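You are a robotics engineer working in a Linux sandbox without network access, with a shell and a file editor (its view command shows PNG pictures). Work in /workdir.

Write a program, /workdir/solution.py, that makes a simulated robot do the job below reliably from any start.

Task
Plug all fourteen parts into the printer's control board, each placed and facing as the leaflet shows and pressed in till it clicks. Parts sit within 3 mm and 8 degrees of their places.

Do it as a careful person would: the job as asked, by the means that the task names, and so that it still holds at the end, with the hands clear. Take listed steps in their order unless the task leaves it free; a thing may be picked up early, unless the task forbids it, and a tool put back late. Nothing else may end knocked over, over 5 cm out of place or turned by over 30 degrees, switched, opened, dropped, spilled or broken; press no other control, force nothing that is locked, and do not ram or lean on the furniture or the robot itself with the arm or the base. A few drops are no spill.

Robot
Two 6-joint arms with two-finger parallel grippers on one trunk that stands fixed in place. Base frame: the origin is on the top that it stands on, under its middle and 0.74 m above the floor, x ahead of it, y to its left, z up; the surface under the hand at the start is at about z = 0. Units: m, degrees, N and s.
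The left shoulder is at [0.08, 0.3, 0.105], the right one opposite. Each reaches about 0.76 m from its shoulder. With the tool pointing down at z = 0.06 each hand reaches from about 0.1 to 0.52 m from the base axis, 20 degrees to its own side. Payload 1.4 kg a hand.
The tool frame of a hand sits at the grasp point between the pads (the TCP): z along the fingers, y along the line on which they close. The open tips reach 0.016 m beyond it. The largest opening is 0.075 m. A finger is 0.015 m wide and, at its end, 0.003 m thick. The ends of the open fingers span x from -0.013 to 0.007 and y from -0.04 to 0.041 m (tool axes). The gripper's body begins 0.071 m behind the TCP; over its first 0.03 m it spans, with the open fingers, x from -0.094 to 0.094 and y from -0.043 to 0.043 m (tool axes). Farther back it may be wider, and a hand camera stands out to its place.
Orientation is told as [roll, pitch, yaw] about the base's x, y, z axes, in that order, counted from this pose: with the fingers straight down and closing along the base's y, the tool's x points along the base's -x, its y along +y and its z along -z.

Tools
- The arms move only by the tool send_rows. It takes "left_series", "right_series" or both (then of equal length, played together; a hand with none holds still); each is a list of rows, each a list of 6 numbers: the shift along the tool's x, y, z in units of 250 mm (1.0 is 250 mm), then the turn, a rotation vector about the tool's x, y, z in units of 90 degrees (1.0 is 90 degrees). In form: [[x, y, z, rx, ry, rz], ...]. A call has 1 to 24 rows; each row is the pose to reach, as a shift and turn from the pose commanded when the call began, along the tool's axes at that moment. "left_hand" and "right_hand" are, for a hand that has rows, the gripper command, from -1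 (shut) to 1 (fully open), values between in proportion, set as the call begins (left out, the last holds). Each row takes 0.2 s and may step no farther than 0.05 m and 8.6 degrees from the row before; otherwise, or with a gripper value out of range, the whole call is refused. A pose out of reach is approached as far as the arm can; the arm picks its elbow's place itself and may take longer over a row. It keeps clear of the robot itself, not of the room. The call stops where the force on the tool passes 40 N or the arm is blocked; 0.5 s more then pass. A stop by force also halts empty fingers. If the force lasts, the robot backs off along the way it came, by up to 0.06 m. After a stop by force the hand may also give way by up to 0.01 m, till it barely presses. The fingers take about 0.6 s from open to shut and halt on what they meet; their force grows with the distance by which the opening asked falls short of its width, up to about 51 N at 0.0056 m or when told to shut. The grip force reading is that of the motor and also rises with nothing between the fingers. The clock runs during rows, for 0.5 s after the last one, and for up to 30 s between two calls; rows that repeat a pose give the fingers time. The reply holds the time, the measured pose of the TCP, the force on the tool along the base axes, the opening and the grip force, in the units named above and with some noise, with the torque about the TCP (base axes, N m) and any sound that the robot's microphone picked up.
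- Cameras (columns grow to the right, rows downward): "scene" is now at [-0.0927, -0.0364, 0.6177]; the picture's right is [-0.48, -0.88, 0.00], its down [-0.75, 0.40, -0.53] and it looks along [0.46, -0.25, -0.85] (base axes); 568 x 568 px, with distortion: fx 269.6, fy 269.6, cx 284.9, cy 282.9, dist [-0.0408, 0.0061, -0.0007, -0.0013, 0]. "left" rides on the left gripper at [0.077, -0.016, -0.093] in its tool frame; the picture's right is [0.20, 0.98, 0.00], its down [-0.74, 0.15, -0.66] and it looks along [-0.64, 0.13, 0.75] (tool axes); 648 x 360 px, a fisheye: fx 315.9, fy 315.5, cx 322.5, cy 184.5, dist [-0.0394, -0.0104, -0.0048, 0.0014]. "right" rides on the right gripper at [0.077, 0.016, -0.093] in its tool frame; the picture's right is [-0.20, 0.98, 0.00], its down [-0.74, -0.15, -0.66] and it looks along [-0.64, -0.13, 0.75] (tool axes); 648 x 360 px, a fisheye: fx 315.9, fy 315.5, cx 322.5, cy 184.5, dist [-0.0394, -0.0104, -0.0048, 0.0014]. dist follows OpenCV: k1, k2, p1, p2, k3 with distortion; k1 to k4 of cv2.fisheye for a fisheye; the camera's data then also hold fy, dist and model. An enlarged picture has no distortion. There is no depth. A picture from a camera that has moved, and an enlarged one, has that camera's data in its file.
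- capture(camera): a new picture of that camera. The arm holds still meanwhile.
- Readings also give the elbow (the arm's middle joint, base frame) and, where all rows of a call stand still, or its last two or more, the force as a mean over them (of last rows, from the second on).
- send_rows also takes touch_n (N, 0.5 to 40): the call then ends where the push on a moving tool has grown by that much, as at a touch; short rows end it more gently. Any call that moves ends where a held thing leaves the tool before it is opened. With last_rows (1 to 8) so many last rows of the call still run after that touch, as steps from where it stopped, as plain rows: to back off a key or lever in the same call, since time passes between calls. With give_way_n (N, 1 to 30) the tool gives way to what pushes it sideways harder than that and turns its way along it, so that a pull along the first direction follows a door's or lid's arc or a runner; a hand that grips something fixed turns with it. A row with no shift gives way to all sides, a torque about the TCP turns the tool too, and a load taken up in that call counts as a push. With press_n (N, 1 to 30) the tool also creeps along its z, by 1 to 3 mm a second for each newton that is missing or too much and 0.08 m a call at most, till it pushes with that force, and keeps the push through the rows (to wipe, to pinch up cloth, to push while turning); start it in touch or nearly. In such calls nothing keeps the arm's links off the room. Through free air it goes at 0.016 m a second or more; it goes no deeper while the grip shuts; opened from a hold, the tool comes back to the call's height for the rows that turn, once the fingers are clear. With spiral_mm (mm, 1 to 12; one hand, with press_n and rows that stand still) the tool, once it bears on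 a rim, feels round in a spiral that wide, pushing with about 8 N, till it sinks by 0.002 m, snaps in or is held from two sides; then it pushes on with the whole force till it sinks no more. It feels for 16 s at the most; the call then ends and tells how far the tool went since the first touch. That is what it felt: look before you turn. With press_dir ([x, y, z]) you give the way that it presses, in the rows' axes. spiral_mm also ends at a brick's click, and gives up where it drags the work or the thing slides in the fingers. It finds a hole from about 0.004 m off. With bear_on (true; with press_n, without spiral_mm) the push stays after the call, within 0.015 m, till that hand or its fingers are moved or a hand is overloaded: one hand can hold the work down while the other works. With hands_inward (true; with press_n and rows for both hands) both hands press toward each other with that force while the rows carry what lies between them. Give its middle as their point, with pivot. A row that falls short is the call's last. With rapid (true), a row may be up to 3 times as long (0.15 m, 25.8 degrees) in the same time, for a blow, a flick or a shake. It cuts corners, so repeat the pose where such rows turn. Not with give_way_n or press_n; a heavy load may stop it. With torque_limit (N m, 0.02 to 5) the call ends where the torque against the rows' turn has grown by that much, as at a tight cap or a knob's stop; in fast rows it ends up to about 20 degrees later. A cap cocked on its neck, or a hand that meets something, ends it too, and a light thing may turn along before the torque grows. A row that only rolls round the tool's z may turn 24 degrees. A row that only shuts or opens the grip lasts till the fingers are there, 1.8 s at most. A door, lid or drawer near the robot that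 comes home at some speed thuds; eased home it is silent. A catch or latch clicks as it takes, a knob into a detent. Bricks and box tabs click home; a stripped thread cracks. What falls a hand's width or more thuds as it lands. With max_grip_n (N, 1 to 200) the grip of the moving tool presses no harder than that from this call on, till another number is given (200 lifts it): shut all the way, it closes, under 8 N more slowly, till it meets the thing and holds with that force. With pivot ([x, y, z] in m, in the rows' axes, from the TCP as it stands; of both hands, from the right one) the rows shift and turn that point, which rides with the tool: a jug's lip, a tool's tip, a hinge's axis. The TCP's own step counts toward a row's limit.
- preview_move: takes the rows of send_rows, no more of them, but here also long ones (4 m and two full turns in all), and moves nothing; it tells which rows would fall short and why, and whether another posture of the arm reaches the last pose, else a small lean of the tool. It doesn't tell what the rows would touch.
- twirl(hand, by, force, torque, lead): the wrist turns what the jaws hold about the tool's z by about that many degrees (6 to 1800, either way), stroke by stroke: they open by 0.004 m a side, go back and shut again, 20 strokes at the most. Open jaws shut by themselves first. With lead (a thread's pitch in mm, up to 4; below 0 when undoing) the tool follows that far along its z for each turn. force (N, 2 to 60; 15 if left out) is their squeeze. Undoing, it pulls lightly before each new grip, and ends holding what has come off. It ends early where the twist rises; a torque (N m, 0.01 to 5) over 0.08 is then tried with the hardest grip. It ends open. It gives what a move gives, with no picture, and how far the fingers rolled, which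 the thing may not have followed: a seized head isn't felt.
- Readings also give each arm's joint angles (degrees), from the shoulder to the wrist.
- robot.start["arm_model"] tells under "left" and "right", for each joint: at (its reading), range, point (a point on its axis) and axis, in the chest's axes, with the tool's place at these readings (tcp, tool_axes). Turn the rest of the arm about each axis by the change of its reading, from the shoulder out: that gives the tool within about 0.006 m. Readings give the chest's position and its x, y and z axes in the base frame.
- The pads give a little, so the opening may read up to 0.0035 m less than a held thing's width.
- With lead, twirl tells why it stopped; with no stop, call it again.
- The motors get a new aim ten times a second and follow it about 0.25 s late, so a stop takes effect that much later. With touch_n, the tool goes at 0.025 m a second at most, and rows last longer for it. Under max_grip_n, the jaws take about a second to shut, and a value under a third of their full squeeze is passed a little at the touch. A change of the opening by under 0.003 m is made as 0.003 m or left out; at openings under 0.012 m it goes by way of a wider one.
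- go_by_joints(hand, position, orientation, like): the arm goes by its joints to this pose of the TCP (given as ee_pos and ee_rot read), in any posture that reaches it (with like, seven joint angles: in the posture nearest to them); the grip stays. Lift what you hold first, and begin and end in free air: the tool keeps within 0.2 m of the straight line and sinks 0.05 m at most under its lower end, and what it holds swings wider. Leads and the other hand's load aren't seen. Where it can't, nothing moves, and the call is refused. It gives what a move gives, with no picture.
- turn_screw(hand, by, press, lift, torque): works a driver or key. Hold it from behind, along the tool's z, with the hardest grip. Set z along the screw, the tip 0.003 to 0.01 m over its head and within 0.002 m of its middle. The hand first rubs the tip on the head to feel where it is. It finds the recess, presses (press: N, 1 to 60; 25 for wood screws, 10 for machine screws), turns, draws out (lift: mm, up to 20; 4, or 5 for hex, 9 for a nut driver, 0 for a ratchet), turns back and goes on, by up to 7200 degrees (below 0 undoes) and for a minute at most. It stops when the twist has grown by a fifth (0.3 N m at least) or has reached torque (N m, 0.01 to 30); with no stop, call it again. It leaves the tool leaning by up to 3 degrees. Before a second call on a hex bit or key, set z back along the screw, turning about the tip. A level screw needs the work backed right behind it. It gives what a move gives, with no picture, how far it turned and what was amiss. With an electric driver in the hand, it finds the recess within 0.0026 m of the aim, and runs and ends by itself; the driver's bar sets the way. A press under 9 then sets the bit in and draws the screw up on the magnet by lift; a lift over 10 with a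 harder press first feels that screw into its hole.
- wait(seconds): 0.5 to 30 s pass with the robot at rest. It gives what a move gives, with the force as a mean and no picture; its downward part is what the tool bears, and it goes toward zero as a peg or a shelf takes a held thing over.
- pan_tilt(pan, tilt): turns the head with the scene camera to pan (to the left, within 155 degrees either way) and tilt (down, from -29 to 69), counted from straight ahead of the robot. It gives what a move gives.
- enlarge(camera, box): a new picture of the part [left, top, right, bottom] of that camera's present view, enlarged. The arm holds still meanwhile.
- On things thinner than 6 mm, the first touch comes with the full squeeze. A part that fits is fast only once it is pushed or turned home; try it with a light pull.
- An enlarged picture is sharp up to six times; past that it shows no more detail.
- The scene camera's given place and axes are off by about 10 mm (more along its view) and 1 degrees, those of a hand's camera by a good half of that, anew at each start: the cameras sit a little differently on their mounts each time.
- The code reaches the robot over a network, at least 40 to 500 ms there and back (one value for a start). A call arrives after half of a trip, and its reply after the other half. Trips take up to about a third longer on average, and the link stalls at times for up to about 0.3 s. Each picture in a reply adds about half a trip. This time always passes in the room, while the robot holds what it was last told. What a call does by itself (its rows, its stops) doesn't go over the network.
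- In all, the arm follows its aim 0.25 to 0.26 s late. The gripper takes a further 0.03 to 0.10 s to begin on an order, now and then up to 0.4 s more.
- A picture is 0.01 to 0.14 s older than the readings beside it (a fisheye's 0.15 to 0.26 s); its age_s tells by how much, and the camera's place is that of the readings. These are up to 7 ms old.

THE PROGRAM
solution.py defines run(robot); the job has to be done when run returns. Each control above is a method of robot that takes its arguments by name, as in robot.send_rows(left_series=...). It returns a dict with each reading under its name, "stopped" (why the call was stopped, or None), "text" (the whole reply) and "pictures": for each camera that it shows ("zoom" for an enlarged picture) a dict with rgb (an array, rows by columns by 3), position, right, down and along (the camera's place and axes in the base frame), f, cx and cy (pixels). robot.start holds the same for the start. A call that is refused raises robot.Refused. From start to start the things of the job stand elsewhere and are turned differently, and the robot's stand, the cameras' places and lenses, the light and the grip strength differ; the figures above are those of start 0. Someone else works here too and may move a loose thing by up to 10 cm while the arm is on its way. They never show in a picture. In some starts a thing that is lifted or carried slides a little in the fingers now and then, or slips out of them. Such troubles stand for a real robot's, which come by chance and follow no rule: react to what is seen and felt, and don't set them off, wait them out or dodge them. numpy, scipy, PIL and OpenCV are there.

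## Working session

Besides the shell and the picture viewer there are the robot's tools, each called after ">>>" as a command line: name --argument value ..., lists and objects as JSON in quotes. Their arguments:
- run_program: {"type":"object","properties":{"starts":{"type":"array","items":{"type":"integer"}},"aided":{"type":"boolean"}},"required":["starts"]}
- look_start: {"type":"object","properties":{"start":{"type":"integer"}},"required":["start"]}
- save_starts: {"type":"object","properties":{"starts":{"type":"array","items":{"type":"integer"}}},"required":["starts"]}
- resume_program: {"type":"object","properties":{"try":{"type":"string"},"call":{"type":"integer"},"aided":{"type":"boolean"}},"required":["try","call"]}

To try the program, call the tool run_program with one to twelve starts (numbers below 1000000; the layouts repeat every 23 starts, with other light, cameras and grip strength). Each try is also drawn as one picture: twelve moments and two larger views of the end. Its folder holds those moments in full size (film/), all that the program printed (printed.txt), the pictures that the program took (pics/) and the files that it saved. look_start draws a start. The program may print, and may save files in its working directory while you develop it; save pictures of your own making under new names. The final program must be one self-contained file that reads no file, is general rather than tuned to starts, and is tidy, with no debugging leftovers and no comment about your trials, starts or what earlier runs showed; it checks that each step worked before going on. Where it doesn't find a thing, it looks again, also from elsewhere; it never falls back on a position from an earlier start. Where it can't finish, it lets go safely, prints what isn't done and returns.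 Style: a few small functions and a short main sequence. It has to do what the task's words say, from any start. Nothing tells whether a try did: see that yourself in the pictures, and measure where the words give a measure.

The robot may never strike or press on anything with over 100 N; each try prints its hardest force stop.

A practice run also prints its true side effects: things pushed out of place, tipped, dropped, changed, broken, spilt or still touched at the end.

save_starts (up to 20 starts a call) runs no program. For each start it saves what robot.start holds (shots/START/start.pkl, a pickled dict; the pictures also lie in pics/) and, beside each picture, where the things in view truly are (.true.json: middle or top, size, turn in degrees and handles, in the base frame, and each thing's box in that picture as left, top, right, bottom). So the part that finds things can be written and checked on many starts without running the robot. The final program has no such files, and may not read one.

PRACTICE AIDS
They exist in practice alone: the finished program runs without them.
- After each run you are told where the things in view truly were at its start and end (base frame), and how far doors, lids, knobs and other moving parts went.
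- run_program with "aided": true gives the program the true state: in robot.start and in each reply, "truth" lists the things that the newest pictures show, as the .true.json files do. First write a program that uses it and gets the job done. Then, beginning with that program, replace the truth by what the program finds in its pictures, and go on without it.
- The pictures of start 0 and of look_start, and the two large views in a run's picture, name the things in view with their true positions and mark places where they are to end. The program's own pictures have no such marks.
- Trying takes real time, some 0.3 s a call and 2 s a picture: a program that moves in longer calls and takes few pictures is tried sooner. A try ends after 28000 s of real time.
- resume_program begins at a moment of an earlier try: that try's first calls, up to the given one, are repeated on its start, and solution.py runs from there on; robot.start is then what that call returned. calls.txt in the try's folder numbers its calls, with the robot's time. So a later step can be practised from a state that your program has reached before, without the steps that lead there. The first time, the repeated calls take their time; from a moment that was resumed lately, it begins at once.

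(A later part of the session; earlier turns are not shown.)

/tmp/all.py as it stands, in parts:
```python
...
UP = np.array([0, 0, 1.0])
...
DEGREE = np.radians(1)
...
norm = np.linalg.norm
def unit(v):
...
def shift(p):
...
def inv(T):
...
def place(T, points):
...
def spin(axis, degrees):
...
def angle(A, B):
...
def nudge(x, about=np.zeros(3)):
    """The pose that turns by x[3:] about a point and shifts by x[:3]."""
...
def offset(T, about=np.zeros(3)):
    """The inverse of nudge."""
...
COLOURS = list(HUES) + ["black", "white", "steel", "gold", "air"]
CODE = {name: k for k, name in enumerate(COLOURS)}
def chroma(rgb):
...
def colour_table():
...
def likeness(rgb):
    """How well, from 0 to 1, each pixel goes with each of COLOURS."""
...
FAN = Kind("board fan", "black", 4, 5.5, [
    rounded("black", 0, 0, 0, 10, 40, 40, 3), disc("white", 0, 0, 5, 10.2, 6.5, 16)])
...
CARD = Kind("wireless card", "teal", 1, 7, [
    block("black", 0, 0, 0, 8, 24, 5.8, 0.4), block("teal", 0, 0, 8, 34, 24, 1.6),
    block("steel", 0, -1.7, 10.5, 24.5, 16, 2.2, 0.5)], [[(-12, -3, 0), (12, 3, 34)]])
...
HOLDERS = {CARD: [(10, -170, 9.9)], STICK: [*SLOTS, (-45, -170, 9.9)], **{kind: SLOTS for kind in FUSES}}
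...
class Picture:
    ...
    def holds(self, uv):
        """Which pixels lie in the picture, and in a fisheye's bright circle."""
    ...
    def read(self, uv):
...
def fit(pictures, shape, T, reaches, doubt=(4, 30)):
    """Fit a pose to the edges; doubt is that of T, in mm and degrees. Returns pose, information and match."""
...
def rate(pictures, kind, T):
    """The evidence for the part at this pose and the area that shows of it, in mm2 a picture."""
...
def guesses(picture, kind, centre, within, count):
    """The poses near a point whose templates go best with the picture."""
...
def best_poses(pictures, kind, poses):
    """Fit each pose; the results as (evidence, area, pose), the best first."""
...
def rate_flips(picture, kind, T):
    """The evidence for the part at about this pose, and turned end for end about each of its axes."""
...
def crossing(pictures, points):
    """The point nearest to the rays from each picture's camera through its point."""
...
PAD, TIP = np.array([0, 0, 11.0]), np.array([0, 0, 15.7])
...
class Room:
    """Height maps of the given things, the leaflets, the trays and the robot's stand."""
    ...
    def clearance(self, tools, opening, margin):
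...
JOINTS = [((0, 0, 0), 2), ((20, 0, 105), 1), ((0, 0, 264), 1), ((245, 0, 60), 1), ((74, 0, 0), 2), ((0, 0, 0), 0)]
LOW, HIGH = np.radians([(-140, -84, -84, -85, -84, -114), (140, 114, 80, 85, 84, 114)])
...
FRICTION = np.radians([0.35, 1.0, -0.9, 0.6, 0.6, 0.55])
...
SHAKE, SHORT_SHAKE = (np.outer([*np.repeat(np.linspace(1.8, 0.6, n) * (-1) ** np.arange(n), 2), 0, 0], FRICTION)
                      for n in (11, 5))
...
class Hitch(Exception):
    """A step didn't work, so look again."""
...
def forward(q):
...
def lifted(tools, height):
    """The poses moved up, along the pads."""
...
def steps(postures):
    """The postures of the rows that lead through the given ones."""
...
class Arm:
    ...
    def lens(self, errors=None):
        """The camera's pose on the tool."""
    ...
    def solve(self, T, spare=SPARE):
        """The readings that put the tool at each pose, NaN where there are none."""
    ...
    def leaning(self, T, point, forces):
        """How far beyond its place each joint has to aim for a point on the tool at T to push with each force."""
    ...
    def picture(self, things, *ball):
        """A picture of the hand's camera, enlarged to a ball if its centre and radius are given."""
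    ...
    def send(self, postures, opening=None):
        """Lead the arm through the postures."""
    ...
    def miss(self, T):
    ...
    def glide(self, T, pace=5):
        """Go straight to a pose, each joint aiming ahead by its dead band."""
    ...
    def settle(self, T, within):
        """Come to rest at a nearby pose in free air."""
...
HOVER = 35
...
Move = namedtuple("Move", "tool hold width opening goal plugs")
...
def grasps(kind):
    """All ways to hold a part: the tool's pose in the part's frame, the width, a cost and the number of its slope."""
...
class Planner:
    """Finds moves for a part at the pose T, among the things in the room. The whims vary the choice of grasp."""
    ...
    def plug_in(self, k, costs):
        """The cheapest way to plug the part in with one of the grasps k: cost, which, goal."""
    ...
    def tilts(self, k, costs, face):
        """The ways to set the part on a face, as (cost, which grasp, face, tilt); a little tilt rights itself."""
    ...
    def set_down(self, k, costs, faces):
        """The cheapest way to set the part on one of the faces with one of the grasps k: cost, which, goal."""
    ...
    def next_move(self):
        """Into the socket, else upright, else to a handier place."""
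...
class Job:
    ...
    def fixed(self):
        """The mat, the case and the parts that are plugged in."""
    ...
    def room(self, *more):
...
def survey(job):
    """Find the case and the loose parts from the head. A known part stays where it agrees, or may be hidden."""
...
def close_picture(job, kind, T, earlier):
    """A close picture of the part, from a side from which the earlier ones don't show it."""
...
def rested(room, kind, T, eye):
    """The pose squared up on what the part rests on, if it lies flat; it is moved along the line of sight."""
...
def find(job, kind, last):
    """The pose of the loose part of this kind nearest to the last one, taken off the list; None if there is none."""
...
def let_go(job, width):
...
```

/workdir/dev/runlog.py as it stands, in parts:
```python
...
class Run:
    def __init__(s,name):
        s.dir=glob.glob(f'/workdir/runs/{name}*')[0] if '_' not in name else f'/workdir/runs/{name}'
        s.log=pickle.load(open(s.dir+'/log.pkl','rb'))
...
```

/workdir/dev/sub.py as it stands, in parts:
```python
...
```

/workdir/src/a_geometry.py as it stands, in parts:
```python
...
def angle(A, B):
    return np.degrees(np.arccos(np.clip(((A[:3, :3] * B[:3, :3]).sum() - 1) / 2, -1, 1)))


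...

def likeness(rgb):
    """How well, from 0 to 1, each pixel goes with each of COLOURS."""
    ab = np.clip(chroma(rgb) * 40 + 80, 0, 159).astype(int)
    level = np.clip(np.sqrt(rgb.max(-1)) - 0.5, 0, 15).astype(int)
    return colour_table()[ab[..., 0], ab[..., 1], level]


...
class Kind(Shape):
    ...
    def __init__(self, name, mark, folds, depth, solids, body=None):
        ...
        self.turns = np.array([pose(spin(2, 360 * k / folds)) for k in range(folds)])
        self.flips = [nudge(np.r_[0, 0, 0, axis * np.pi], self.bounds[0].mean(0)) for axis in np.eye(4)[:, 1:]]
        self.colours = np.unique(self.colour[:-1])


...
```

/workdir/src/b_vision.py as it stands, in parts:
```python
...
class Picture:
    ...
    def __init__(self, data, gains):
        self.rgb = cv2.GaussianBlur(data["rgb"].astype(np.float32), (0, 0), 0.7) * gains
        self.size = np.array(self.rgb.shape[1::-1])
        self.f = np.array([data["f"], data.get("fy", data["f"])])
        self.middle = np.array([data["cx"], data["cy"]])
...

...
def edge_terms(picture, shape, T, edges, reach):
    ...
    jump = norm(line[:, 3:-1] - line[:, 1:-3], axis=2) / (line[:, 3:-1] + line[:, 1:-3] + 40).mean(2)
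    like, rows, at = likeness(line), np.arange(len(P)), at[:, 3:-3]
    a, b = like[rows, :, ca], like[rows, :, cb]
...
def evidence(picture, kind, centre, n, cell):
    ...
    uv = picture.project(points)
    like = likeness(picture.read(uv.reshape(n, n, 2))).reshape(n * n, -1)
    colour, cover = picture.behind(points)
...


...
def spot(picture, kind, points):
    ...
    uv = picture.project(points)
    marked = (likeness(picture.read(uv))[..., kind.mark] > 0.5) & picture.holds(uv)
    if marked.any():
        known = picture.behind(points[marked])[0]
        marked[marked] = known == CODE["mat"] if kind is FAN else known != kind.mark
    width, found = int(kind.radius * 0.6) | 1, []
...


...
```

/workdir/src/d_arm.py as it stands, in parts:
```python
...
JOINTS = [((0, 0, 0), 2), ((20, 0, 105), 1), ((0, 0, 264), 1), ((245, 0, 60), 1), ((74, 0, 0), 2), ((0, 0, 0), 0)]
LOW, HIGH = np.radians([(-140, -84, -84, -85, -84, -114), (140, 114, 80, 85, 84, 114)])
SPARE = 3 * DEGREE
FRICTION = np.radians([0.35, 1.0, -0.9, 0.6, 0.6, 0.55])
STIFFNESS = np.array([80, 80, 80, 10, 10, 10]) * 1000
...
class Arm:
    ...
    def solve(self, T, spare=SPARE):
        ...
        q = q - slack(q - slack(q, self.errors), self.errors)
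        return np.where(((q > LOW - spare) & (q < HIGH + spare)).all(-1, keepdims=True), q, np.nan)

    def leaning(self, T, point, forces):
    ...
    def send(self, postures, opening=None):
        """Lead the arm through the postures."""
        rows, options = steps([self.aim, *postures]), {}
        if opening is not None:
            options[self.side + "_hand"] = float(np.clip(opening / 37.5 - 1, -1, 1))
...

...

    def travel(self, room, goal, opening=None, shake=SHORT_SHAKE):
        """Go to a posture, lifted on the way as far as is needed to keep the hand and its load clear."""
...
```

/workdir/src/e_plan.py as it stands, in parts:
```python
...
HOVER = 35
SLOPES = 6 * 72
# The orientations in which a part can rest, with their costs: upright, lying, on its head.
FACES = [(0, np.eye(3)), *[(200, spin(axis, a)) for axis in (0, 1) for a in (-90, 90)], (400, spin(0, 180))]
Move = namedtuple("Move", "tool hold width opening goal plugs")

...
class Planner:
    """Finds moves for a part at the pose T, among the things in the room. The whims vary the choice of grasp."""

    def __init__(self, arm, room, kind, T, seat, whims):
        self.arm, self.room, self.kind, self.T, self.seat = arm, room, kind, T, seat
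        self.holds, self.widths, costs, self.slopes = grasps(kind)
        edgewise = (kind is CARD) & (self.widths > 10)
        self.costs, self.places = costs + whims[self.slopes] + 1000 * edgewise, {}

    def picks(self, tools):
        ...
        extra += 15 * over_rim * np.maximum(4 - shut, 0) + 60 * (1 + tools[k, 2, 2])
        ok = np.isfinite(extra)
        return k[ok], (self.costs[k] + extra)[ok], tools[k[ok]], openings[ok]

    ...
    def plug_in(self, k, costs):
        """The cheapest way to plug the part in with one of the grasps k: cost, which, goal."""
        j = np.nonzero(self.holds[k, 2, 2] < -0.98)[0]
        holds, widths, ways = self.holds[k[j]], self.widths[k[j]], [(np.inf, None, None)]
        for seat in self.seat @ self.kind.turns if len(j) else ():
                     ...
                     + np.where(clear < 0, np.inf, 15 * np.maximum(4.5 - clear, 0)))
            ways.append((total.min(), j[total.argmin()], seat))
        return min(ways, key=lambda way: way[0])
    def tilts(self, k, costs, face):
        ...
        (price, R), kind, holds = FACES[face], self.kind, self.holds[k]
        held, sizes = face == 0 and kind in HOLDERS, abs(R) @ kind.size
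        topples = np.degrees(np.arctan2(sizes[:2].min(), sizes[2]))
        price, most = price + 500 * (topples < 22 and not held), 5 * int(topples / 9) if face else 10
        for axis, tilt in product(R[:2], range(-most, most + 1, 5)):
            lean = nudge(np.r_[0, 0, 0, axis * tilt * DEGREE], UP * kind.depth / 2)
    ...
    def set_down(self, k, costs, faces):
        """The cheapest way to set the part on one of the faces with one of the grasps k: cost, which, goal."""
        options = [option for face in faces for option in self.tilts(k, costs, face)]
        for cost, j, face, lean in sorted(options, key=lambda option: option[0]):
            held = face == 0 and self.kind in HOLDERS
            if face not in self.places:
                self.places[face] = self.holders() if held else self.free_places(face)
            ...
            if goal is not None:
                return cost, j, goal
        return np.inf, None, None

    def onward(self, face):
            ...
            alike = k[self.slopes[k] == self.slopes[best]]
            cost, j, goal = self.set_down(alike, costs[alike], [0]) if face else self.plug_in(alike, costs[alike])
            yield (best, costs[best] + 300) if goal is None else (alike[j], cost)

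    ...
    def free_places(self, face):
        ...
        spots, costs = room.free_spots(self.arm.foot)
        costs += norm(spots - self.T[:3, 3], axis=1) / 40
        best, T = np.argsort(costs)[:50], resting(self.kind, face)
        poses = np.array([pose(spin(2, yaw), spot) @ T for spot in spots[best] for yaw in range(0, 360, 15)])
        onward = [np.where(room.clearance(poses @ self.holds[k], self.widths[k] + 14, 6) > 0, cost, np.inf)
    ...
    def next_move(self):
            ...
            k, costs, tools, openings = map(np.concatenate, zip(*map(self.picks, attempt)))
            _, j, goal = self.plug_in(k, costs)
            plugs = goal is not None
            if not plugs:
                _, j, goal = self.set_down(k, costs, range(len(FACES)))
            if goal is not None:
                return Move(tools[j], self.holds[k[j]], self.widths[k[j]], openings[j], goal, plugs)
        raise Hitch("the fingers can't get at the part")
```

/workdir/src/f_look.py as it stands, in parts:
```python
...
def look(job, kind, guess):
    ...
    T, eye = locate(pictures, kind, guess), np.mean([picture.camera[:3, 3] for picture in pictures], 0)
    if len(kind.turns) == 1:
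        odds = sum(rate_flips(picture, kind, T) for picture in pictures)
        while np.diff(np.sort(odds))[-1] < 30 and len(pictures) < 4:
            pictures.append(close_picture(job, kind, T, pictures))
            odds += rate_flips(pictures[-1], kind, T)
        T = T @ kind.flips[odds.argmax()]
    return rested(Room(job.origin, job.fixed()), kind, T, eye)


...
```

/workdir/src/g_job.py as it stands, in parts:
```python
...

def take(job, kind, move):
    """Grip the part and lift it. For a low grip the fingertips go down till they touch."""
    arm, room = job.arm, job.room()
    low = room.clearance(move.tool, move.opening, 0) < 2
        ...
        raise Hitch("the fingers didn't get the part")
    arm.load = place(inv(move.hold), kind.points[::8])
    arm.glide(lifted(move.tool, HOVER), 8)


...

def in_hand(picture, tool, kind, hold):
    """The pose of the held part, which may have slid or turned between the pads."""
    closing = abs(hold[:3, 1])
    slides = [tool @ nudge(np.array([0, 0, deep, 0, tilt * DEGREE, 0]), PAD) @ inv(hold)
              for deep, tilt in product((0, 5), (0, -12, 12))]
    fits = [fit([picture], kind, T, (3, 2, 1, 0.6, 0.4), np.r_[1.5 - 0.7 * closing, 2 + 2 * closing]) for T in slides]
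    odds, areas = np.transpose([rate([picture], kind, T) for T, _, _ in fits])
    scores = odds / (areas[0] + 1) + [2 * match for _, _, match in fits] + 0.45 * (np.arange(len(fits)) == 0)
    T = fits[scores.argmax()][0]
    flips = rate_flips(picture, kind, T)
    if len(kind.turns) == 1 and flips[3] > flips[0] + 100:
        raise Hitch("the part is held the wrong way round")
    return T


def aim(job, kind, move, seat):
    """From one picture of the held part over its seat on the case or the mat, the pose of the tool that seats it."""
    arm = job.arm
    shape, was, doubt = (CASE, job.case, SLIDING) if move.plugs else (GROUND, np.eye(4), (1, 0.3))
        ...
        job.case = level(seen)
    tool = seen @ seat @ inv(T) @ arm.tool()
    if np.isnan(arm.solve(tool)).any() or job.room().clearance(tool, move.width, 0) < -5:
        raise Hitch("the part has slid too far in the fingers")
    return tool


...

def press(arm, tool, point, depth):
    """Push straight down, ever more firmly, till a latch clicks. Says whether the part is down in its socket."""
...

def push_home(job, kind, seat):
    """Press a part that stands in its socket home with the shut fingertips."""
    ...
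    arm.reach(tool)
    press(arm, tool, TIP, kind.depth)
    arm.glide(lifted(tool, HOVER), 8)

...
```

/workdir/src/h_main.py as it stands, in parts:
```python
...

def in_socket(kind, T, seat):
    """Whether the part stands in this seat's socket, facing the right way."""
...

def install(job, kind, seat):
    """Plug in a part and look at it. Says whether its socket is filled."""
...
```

View /tmp/a.png

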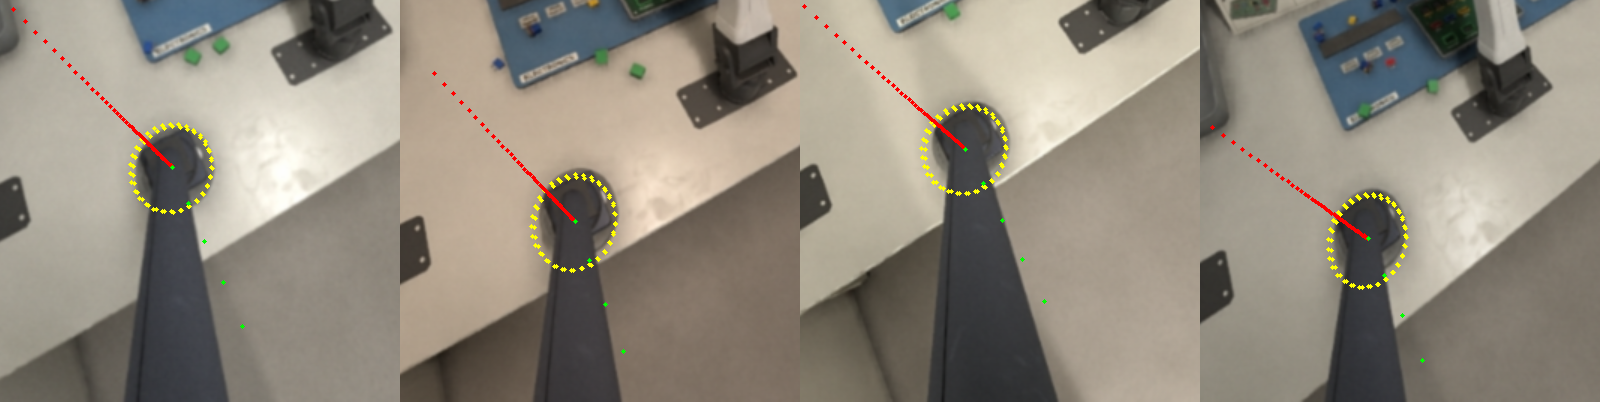

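```bash
cd /workdir/dev
python3 - <<'E'
from sub import *
# ---- arm
sub(D,'''LOW, HIGH = np.radians([(-140, -84, -84, -85, -84, -114), (140, 114, 80, 85, 84, 114)])
SPARE = 3 * DEGREE
''','''LOW, HIGH = np.radians([(-140, -84, -84, -84.8, -84, -114), (140, 114, 80, 84.8, 84, 114)])
SPARE, INWARD = np.radians([3, 92])
''')
sub(D,'''        return np.where(((q > LOW - spare) & (q < HIGH + spare)).all(-1, keepdims=True), q, np.nan)
''','''        ok = ((q > LOW - spare) & (q < HIGH + spare)).all(-1) & (q[..., 0] * -np.sign(self.base[1, 3]) < INWARD + spare)
        return np.where(ok[..., None], q, np.nan)
''')
sub(D,'''        rows, options = steps([self.aim, *postures]), {}
''','''        rows, options = steps([self.aim, *np.clip(postures, LOW - SPARE, HIGH + SPARE)]), {}
''')
sub(D,'''    def travel(self''','''    def dip(self, T):
        """Settle over a pose and sink through it by the shoulder alone, so that friction can't lead the hand aside."""
        q, shoulder = self.solve(T), np.eye(6)[1]
        per_mm = shoulder / (norm(place(forward(q), PAD)[:2]) - JOINTS[1][0][0])
        self.glide(self.tool(q - 5.5 * per_mm))
        self.settle(self.tool(q - 5.5 * per_mm), 0.6)
        self.send(self.aim + shoulder * FRICTION + np.outer((0, 2, 4, 6, 8, 8), per_mm))

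    def travel(self''')
# ---- planner
sub(E,'''SLOPES = 6 * 72
# The orientations in which a part can rest, with their costs: upright, lying, on its head.
FACES = [(0, np.eye(3)), *[(200, spin(axis, a)) for axis in (0, 1) for a in (-90, 90)], (400, spin(0, 180))]
''','''# The orientations in which a part can rest, with their costs: in a holder, upright, lying, on its head.
FACES = [*[(0, np.eye(3))] * 2, *[(200, spin(axis, a)) for axis in (0, 1) for a in (-90, 90)], (1000, spin(0, 180))]
HOLDER, UPRIGHT = 0, 1
''')
sub(E,'''    """Finds moves for a part at the pose T, among the things in the room. The whims vary the choice of grasp."""

    def __init__(self, arm, room, kind, T, seat, whims):
        self.arm, self.room, self.kind, self.T, self.seat = arm, room, kind, T, seat
        self.holds, self.widths, costs, self.slopes = grasps(kind)
        edgewise = (kind is CARD) & (self.widths > 10)
        self.costs, self.places = costs + whims[self.slopes] + 1000 * edgewise, {}
''','''    """Finds moves for a part at the pose T, among the things in the room. It shuns the grasps already tried."""

    def __init__(self, arm, room, kind, T, seat, tried):
        self.arm, self.room, self.kind, self.T, self.seat, self.tried = arm, room, kind, T, seat, tried
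        self.holds, self.widths, costs, self.slopes = grasps(kind)
        edgewise = (kind is CARD) & (self.widths > 10)
        self.costs, self.places = costs + 1000 * edgewise, {}
''')
sub(E,'''        ok = np.isfinite(extra)
        return k[ok]''','''        for T in self.tried:
            extra += 110 * (angle(tools[k], T) < 25) * (norm(tools[k, :3, 3] - T[:3, 3], axis=1) < 25)
        ok = np.isfinite(extra)
        return k[ok]''')
sub(A,'''((A[:3, :3] * B[:3, :3]).sum() - 1) / 2''','''((A[..., :3, :3] * B[:3, :3]).sum((-2, -1)) - 1) / 2''')
sub(E,'''        held, sizes = face == 0 and kind in HOLDERS, abs(R) @ kind.size
        topples = np.degrees(np.arctan2(sizes[:2].min(), sizes[2]))
        price, most = price + 500 * (topples < 22 and not held), 5 * int(topples / 9) if face else 10
''','''        held, sizes = face == HOLDER, abs(R) @ kind.size
        topples = 90 if held else np.degrees(np.arctan2(sizes[:2].min(), sizes[2]))
        price, most = price + 25 * max(22 - topples, 0), min(5 * int(topples / 9), 45 if face > UPRIGHT else 10)
''')
sub(E,'''        options = [option for face in faces for option in self.tilts(k, costs, face)]
        for cost, j, face, lean in sorted(options, key=lambda option: option[0]):
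            held = face == 0 and self.kind in HOLDERS
''','''        faces = [face for face in faces if face != HOLDER or self.kind in HOLDERS]
        options = [option for face in faces for option in self.tilts(k, costs, face)]
        for cost, j, face, lean in sorted(options, key=lambda option: option[0]):
            held = face == HOLDER
''')
sub(E,'''                return cost, j, goal
        return np.inf, None, None
''','''                return cost, j, goal, held
        return np.inf, None, None, False
''')
sub(E,'''            cost, j, goal = self.set_down(alike, costs[alike], [0]) if face else self.plug_in(alike, costs[alike])
''','''            cost, j, goal, _ = (self.plug_in(alike, costs[alike]) if face == UPRIGHT else
                                self.set_down(alike, costs[alike], (HOLDER, UPRIGHT)))
''')
sub(E,'''        """The cheapest way to plug the part in with one of the grasps k: cost, which, goal."""''','''        """The cheapest way to plug the part in with one of the grasps k: cost, which, goal, whether it goes in."""''')
sub(E,'''[(np.inf, None, None)]''','''[(np.inf, None, None, False)]''')
sub(E,'''j[total.argmin()], seat))''','''j[total.argmin()], seat, True))''')
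sub(E,'''"""The cheapest way to set the part on one of the faces with one of the grasps k: cost, which, goal."""''','''"""Likewise, the cheapest way to set the part on one of the faces."""''')
sub(E,'''        costs += norm(spots - self.T[:3, 3], axis=1) / 40
''','''        costs += norm(spots - self.T[:3, 3], axis=1) / 40
        costs += 15 * sum(norm(spots - T[:3, 3], axis=1) < 50 for T in self.tried)
''')
sub(E,'''            _, j, goal = self.plug_in(k, costs)
            plugs = goal is not None
            if not plugs:
                _, j, goal = self.set_down(k, costs, range(len(FACES)))
            if goal is not None:
                return Move(tools[j], self.holds[k[j]], self.widths[k[j]], openings[j], goal, plugs)
''','''            best = plug = self.plug_in(k, costs)
            if plug[0] > 300:
                best = min(plug, self.set_down(k, costs + 150, range(len(FACES))), key=lambda way: way[0])
            _, j, goal, goes_in = best
            if goal is not None:
                return Move(tools[j], self.holds[k[j]], self.widths[k[j]], openings[j], goal, goes_in, best is plug)
''')
sub(E,'"tool hold width opening goal plugs"','"tool hold width opening goal goes_in plugs"')
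# ---- handling
sub(G,'''    """Grip the part and lift it. For a low grip the fingertips go down till they touch."""''','''    """Grip the part, lift it and return the hold as it came out. For a low grip the tips go down till they touch."""''')
sub(G,'''    arm.load = place(inv(move.hold), kind.points[::8])
    arm.glide(lifted(move.tool, HOVER), 8)
''','''    hold = move.hold @ nudge(offset(inv(move.tool) @ arm.tool(), PAD) * [1, 0, 1, 0, 1, 0], PAD)
    arm.load = place(inv(hold), kind.points[::8])
    arm.glide(lifted(move.tool, HOVER), 8)
    return hold
''')
sub(G,'''        take(job, kind, move)
        if move.plugs or move.goal[2, 2] > 0.9 and kind in HOLDERS:
''','''        move = move._replace(hold=take(job, kind, move))
        if move.goes_in:
''')
a=open('/workdir/'+G).read()
old=a[a.index('def in_hand'):a.index('def aim')]
sub(G,old,'''def in_hand(picture, tool, kind, hold):
    """The pose of the held part. One that has slid or turned far between the pads has to be gripped anew."""
    closing = abs(hold[:3, 1])
    slides = [tool @ nudge(np.array([4 * k, 0, 3 * k, 0, tilt * DEGREE, 0]), PAD) @ inv(hold)
              for k, tilt in product((0, -1, 1, -2, 2), (0, -12, 12))]
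    fits = [fit([picture], kind, T, (3, 2, 1, 0.6, 0.4), np.r_[1.5 - 0.7 * closing, 2 + 2 * closing]) for T in slides]
    odds, areas = np.transpose([rate([picture], kind, T) for T, _, _ in fits])
    scores = odds / (areas[0] + 1) + [2 * match for _, _, match in fits]
    if scores.max() > scores[0] + 1:
        raise Hitch("the part has slid in the fingers")
    T = fits[scores.argmax() * (scores.max() > scores[0] + 0.5)][0]
    flips = rate_flips(picture, kind, T)
    if flips.max() > flips[0] + 100:
        raise Hitch("the part is held the wrong way round")
    return T


''')
sub(G,'''    tool = seen @ seat @ inv(T) @ arm.tool()
    if np.isnan(arm.solve(tool)).any() or job.room().clearance(tool, move.width, 0) < -5:
        raise Hitch("the part has slid too far in the fingers")
    return tool
''','''    return seen @ seat @ inv(T) @ arm.tool()
''')
a=open('/workdir/'+G).read()
old=a[a.index('def press'):a.index('def push_home')]
sub(G,old,'''def press(arm, tool, point):
    """Push straight down, ever more firmly, till a latch clicks or the tool slips off."""
    clicks, q = arm.clicks, arm.solve(tool)
    with suppress(Hitch):
        for force in PRESSES:
            *aside, height = arm.miss(tool)
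            if arm.clicks > clicks or norm(aside) > 6 or height < -7:
                break
            arm.send(q + arm.leaning(tool, point, np.outer(np.subtract(force, (3, 1, 0, 0)), -UP)))
    arm.send(np.linspace(arm.aim, q, 4)[[1, 2, 3, 3]])


def work_in(arm, kind, move, tool):
    """Work the part into its holder, or into its socket and press it home. Says whether it is in."""
    clicks, point = arm.clicks, inv(move.hold)[:3, 3]
    arm.dip(shift((kind.depth - 1) * UP) @ tool)
    with suppress(Hitch):
        arm.glide(tool, 3)
        for sway in SWAYS:
            if arm.miss(tool)[2] > kind.depth - 3.5:
                wiggle(arm, tool, point, sway)
    if move.plugs and norm(arm.miss(tool)[:2]) < 3 and arm.clicks <= clicks:
        press(arm, tool, point)
    else:
        arm.send([arm.solve(tool)] * 2)
    *aside, height = arm.miss(tool)
    return arm.clicks > clicks or norm(aside) < 3 and height < (1.5 if move.plugs else kind.depth - 3)


def insert(job, kind, move):
    """Put the held part into its socket or holder and let go. The retries go by the line of sight, the least sure."""
    arm, seat = job.arm, inv(job.case) @ move.goal if move.plugs else move.goal
    arm.travel(job.room(), arm.solve(lifted(move.goal @ move.hold, HOVER)))
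    sight = unit(((arm.tool() @ arm.lens())[:3, 3] - move.goal[:3, 3]) * (1 - UP))
    for aside in (0, 1.3, -1.3):
        tool = shift(aside * sight) @ aim(job, kind, move, seat)
        if work_in(arm, kind, move, tool):
            return let_go(job, move.width)
        arm.glide(lifted(tool, HOVER))
        arm.send(arm.aim + SHORT_SHAKE)
        arm.aim = arm.q
    raise Hitch("the part doesn't go in")


''')
sub(G,'''    press(arm, tool, TIP, kind.depth)
''','''    press(arm, tool, TIP)
''')
# ---- main
a=open('/workdir/'+H).read()
old=a[a.index('def in_socket'):a.index('def install')]
sub(H,old,'''def in_socket(kind, T, seat, mm=4, degrees=15):
    """Whether the part stands in this seat's socket, facing the right way."""
    *aside, height = place(T, kind.centre) - place(seat, kind.centre)
    return norm(aside) < mm and height < 1.5 * mm and angle(T @ kind.turns, seat).min() < degrees


def work_on(job, kind, seat):
    """Move a part of this kind till it clicks in, or sits true in its socket and won't. Says whether it is in."""
    clicks, last, tried, pushed, shaken = job.arm.clicks, job.case @ seat, [], False, False
    for _ in range(16):
        try:
            if shaken:
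                survey(job)
            last, shaken = find(job, kind, last), False
            if last is None:
                return False
            if pushed and in_socket(kind, last, job.case @ seat, 1.8, 4):
                return True
            pushed = not pushed and in_socket(kind, last, job.case @ seat)
            if pushed:
                push_home(job, kind, seat)
            else:
                move = Planner(job.arm, job.room(), kind, last, job.case @ seat, tried).next_move()
                tried.append(move.tool)
                carry_out(job, kind, move)
                last = move.goal
        except Hitch:
            shaken = True
        if job.arm.clicks > clicks:
            return True
        job.loose.append((kind, last))
    return False


''')
# ---- flips for all kinds
sub(A,'''for axis in np.eye(4)[:, 1:]]
''','''for axis in np.eye(4)[:, 1:]]
        self.flips = self.flips[:4 if folds == 1 else 2]
''')
sub(F,'''    if len(kind.turns) == 1:
        odds = sum(rate_flips(picture, kind, T) for picture in pictures)
        while np.diff(np.sort(odds))[-1] < 30 and len(pictures) < 4:
            pictures.append(close_picture(job, kind, T, pictures))
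            odds += rate_flips(pictures[-1], kind, T)
        T = T @ kind.flips[odds.argmax()]
    return rested(Room(job.origin, job.fixed()), kind, T, eye)
''','''    odds = sum(rate_flips(picture, kind, T) for picture in pictures)
    while np.diff(np.sort(odds))[-1] < 30 and len(pictures) < 4:
        pictures.append(close_picture(job, kind, T, pictures))
        odds += rate_flips(pictures[-1], kind, T)
    return rested(Room(job.origin, job.fixed()), kind, T @ kind.flips[odds.argmax()], eye)
''')
# ---- the fan's darkness
sub(A,'''def likeness(rgb):
    """How well, from 0 to 1, each pixel goes with each of COLOURS."""
    ab = np.clip(chroma(rgb) * 40 + 80, 0, 159).astype(int)
    level = np.clip(np.sqrt(rgb.max(-1)) - 0.5, 0, 15).astype(int)
    return colour_table()[ab[..., 0], ab[..., 1], level]
''','''def likeness(rgb, light=0):
    """How well, from 0 to 1, each pixel goes with each of COLOURS. What is far darker than light counts as black."""
    ab = np.clip(chroma(rgb) * 40 + 80, 0, 159).astype(int)
    like = colour_table()[ab[..., 0], ab[..., 1], np.clip(np.sqrt(rgb.max(-1)) - 0.5, 0, 15).astype(int)]
    if light:
        dark = np.clip(4 - 6.5 * rgb.max(-1) / light, 0, 1) * (1 - like[..., CODE["pcb"]])
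        like += dark[..., None] * (np.eye(len(COLOURS))[CODE["black"]] - like)
    return like
''')
sub(B,'''        self.size = np.array(self.rgb.shape[1::-1])
''','''        self.size, self.light = np.array(self.rgb.shape[1::-1]), np.median(self.rgb[::4, ::4].max(-1))
''')
sub(B,'like, rows, at = likeness(line), ','like, rows, at = likeness(line, picture.light * (shape is FAN)), ')
sub(B,'likeness(picture.read(uv.reshape(n, n, 2)))','likeness(picture.read(uv.reshape(n, n, 2)), picture.light * (kind is FAN))')
sub(B,'''    marked = (likeness(picture.read(uv))[..., kind.mark] > 0.5) & picture.holds(uv)
''','''    like = likeness(picture.read(uv), picture.light * (kind is FAN))
    marked = (like[..., kind.mark] > 0.5) & picture.holds(uv)
''')
sub(B,'''known == CODE["mat"] if kind is FAN else known != kind.mark''','''like[marked, CODE["air"]] < 0.5 if kind is FAN else known != kind.mark''')
E
cat > m4.py <<'E'
from runlog import *
ims=[]
for n in (7,0,2,4,5,9):
    r=Run(f'019_start{n}')
    for e in r.entries('look',FAN):
        ps=e['pictures'][:2]
        first,second=(guesses(p,FAN,place(e['guess'],FAN.centre),12,4) for p in ps)
        c=crossing(ps,[place(x[0],FAN.centre) for x in (first,second)])
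        o,a,T=best_poses(ps,FAN,[shift(c-place(T,FAN.centre))@T for T in (e['guess'],*first,*second)])[0]
        f=sum(rate_flips(p,FAN,T) for p in ps)
        print(n,ps[0].call,'%5.0f %.1f'%(o,o/a),place(T,FAN.centre).round(1),T[2,:3],f.round(),round(ps[0].light))
        if n==7: ims+=[big(p,[(FAN,T)],place(T,FAN.centre),40,190) for p in ps]
sheet(ims,8)
E
python3 m4.py
```

```text
7 758  3692 2.4 [   9.9 -255.9   20.9] [-0.01 -0.01  1.  ] [7331. 6622.] 147
7 768  3899 2.5 [  10.4 -255.6   21.8] [-0.01 -0.    1.  ] [7812. 7087.] 159
7 774  3795 2.3 [  10.5 -256.    21.5] [ 0.01 -0.01  1.  ] [7549. 6713.] 159
7 793 -2781 -2.8 [   8.7 -252.    25.2] [-0.37 -0.72 -0.59] [-5546. -5506.] 139
7 802 -2524 -2.6 [   7.  -251.2   27.1] [ 0.12 -0.76  0.64] [-5099. -5145.] 126
7 809  3924 2.4 [  74.9 -189.2   13.8] [ 0.    0.02 -1.  ] [7834. 7104.] 136
7 826  4043 2.5 [  76.  -172.8   14.6] [ 0.01 -0.02 -1.  ] [8215. 7478.] 132
7 843  3752 2.4 [  71.6 -189.5   14.5] [ 0.01 -0.01 -1.  ] [7569. 6924.] 155
7 852  4190 2.7 [  71.9 -189.7   14. ] [-0.01  0.01 -1.  ] [8401. 7685.] 146
7 869  4164 2.7 [ -63.8 -219.2   13.1] [-0.02 -0.01 -1.  ] [8302. 7547.] 96
7 885  4105 2.6 [-146.3 -197.3    5.2] [ 0.01  0.   -1.  ] [8209. 7405.] 140
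7 894  4090 2.6 [-146.2 -198.     5.5] [-0.01 -0.   -1.  ] [8185. 7383.] 143
0 1047  3886 2.4 [  11.  -254.    19.7] [-0.05 -0.04  1.  ] [7739. 6999.] 123
0 1071  1489 1.0 [ -2.5 -55.7  38.7] [-0.  0.  1.] [2980. 2241.] 61
2 672  3655 2.4 [  10.6 -254.3   21. ] [ 0.01 -0.06  1.  ] [7355. 6869.] 130
2 697  1595 1.0 [ -2.6 -55.6  38.6] [0.03 0.06 1.  ] [3309. 2490.] 64
4 618  3635 2.4 [  11.2 -256.4   21.2] [ 0.01 -0.    1.  ] [7315. 6821.] 112
4 643  1572 1.0 [ -2.4 -56.3  38.1] [0.   0.06 1.  ] [3110. 2324.] 69
5 834  3798 2.4 [  10.7 -257.7   19.5] [0.01 0.02 1.  ] [7539. 6821.] 115
5 873  1638 1.0 [ -5.2 -55.4  40. ] [ 0.01 -0.09  1.  ] [3269. 2517.] 72
5 890  1435 0.9 [ -4.8 -55.6  39.9] [-0.01 -0.09  1.  ] [2821. 2060.] 73
5 906  1636 1.0 [ -5.  -55.3  39.8] [ 0.01 -0.09  1.  ] [3279. 2471.] 70
9 620  3777 2.4 [  10.4 -255.2   20.3] [ 0.01 -0.04  1.  ] [7450. 6733.] 149
9 647  1659 1.1 [ -1.4 -56.   38. ] [0.03 0.02 1.  ] [3296. 2534.] 88
```

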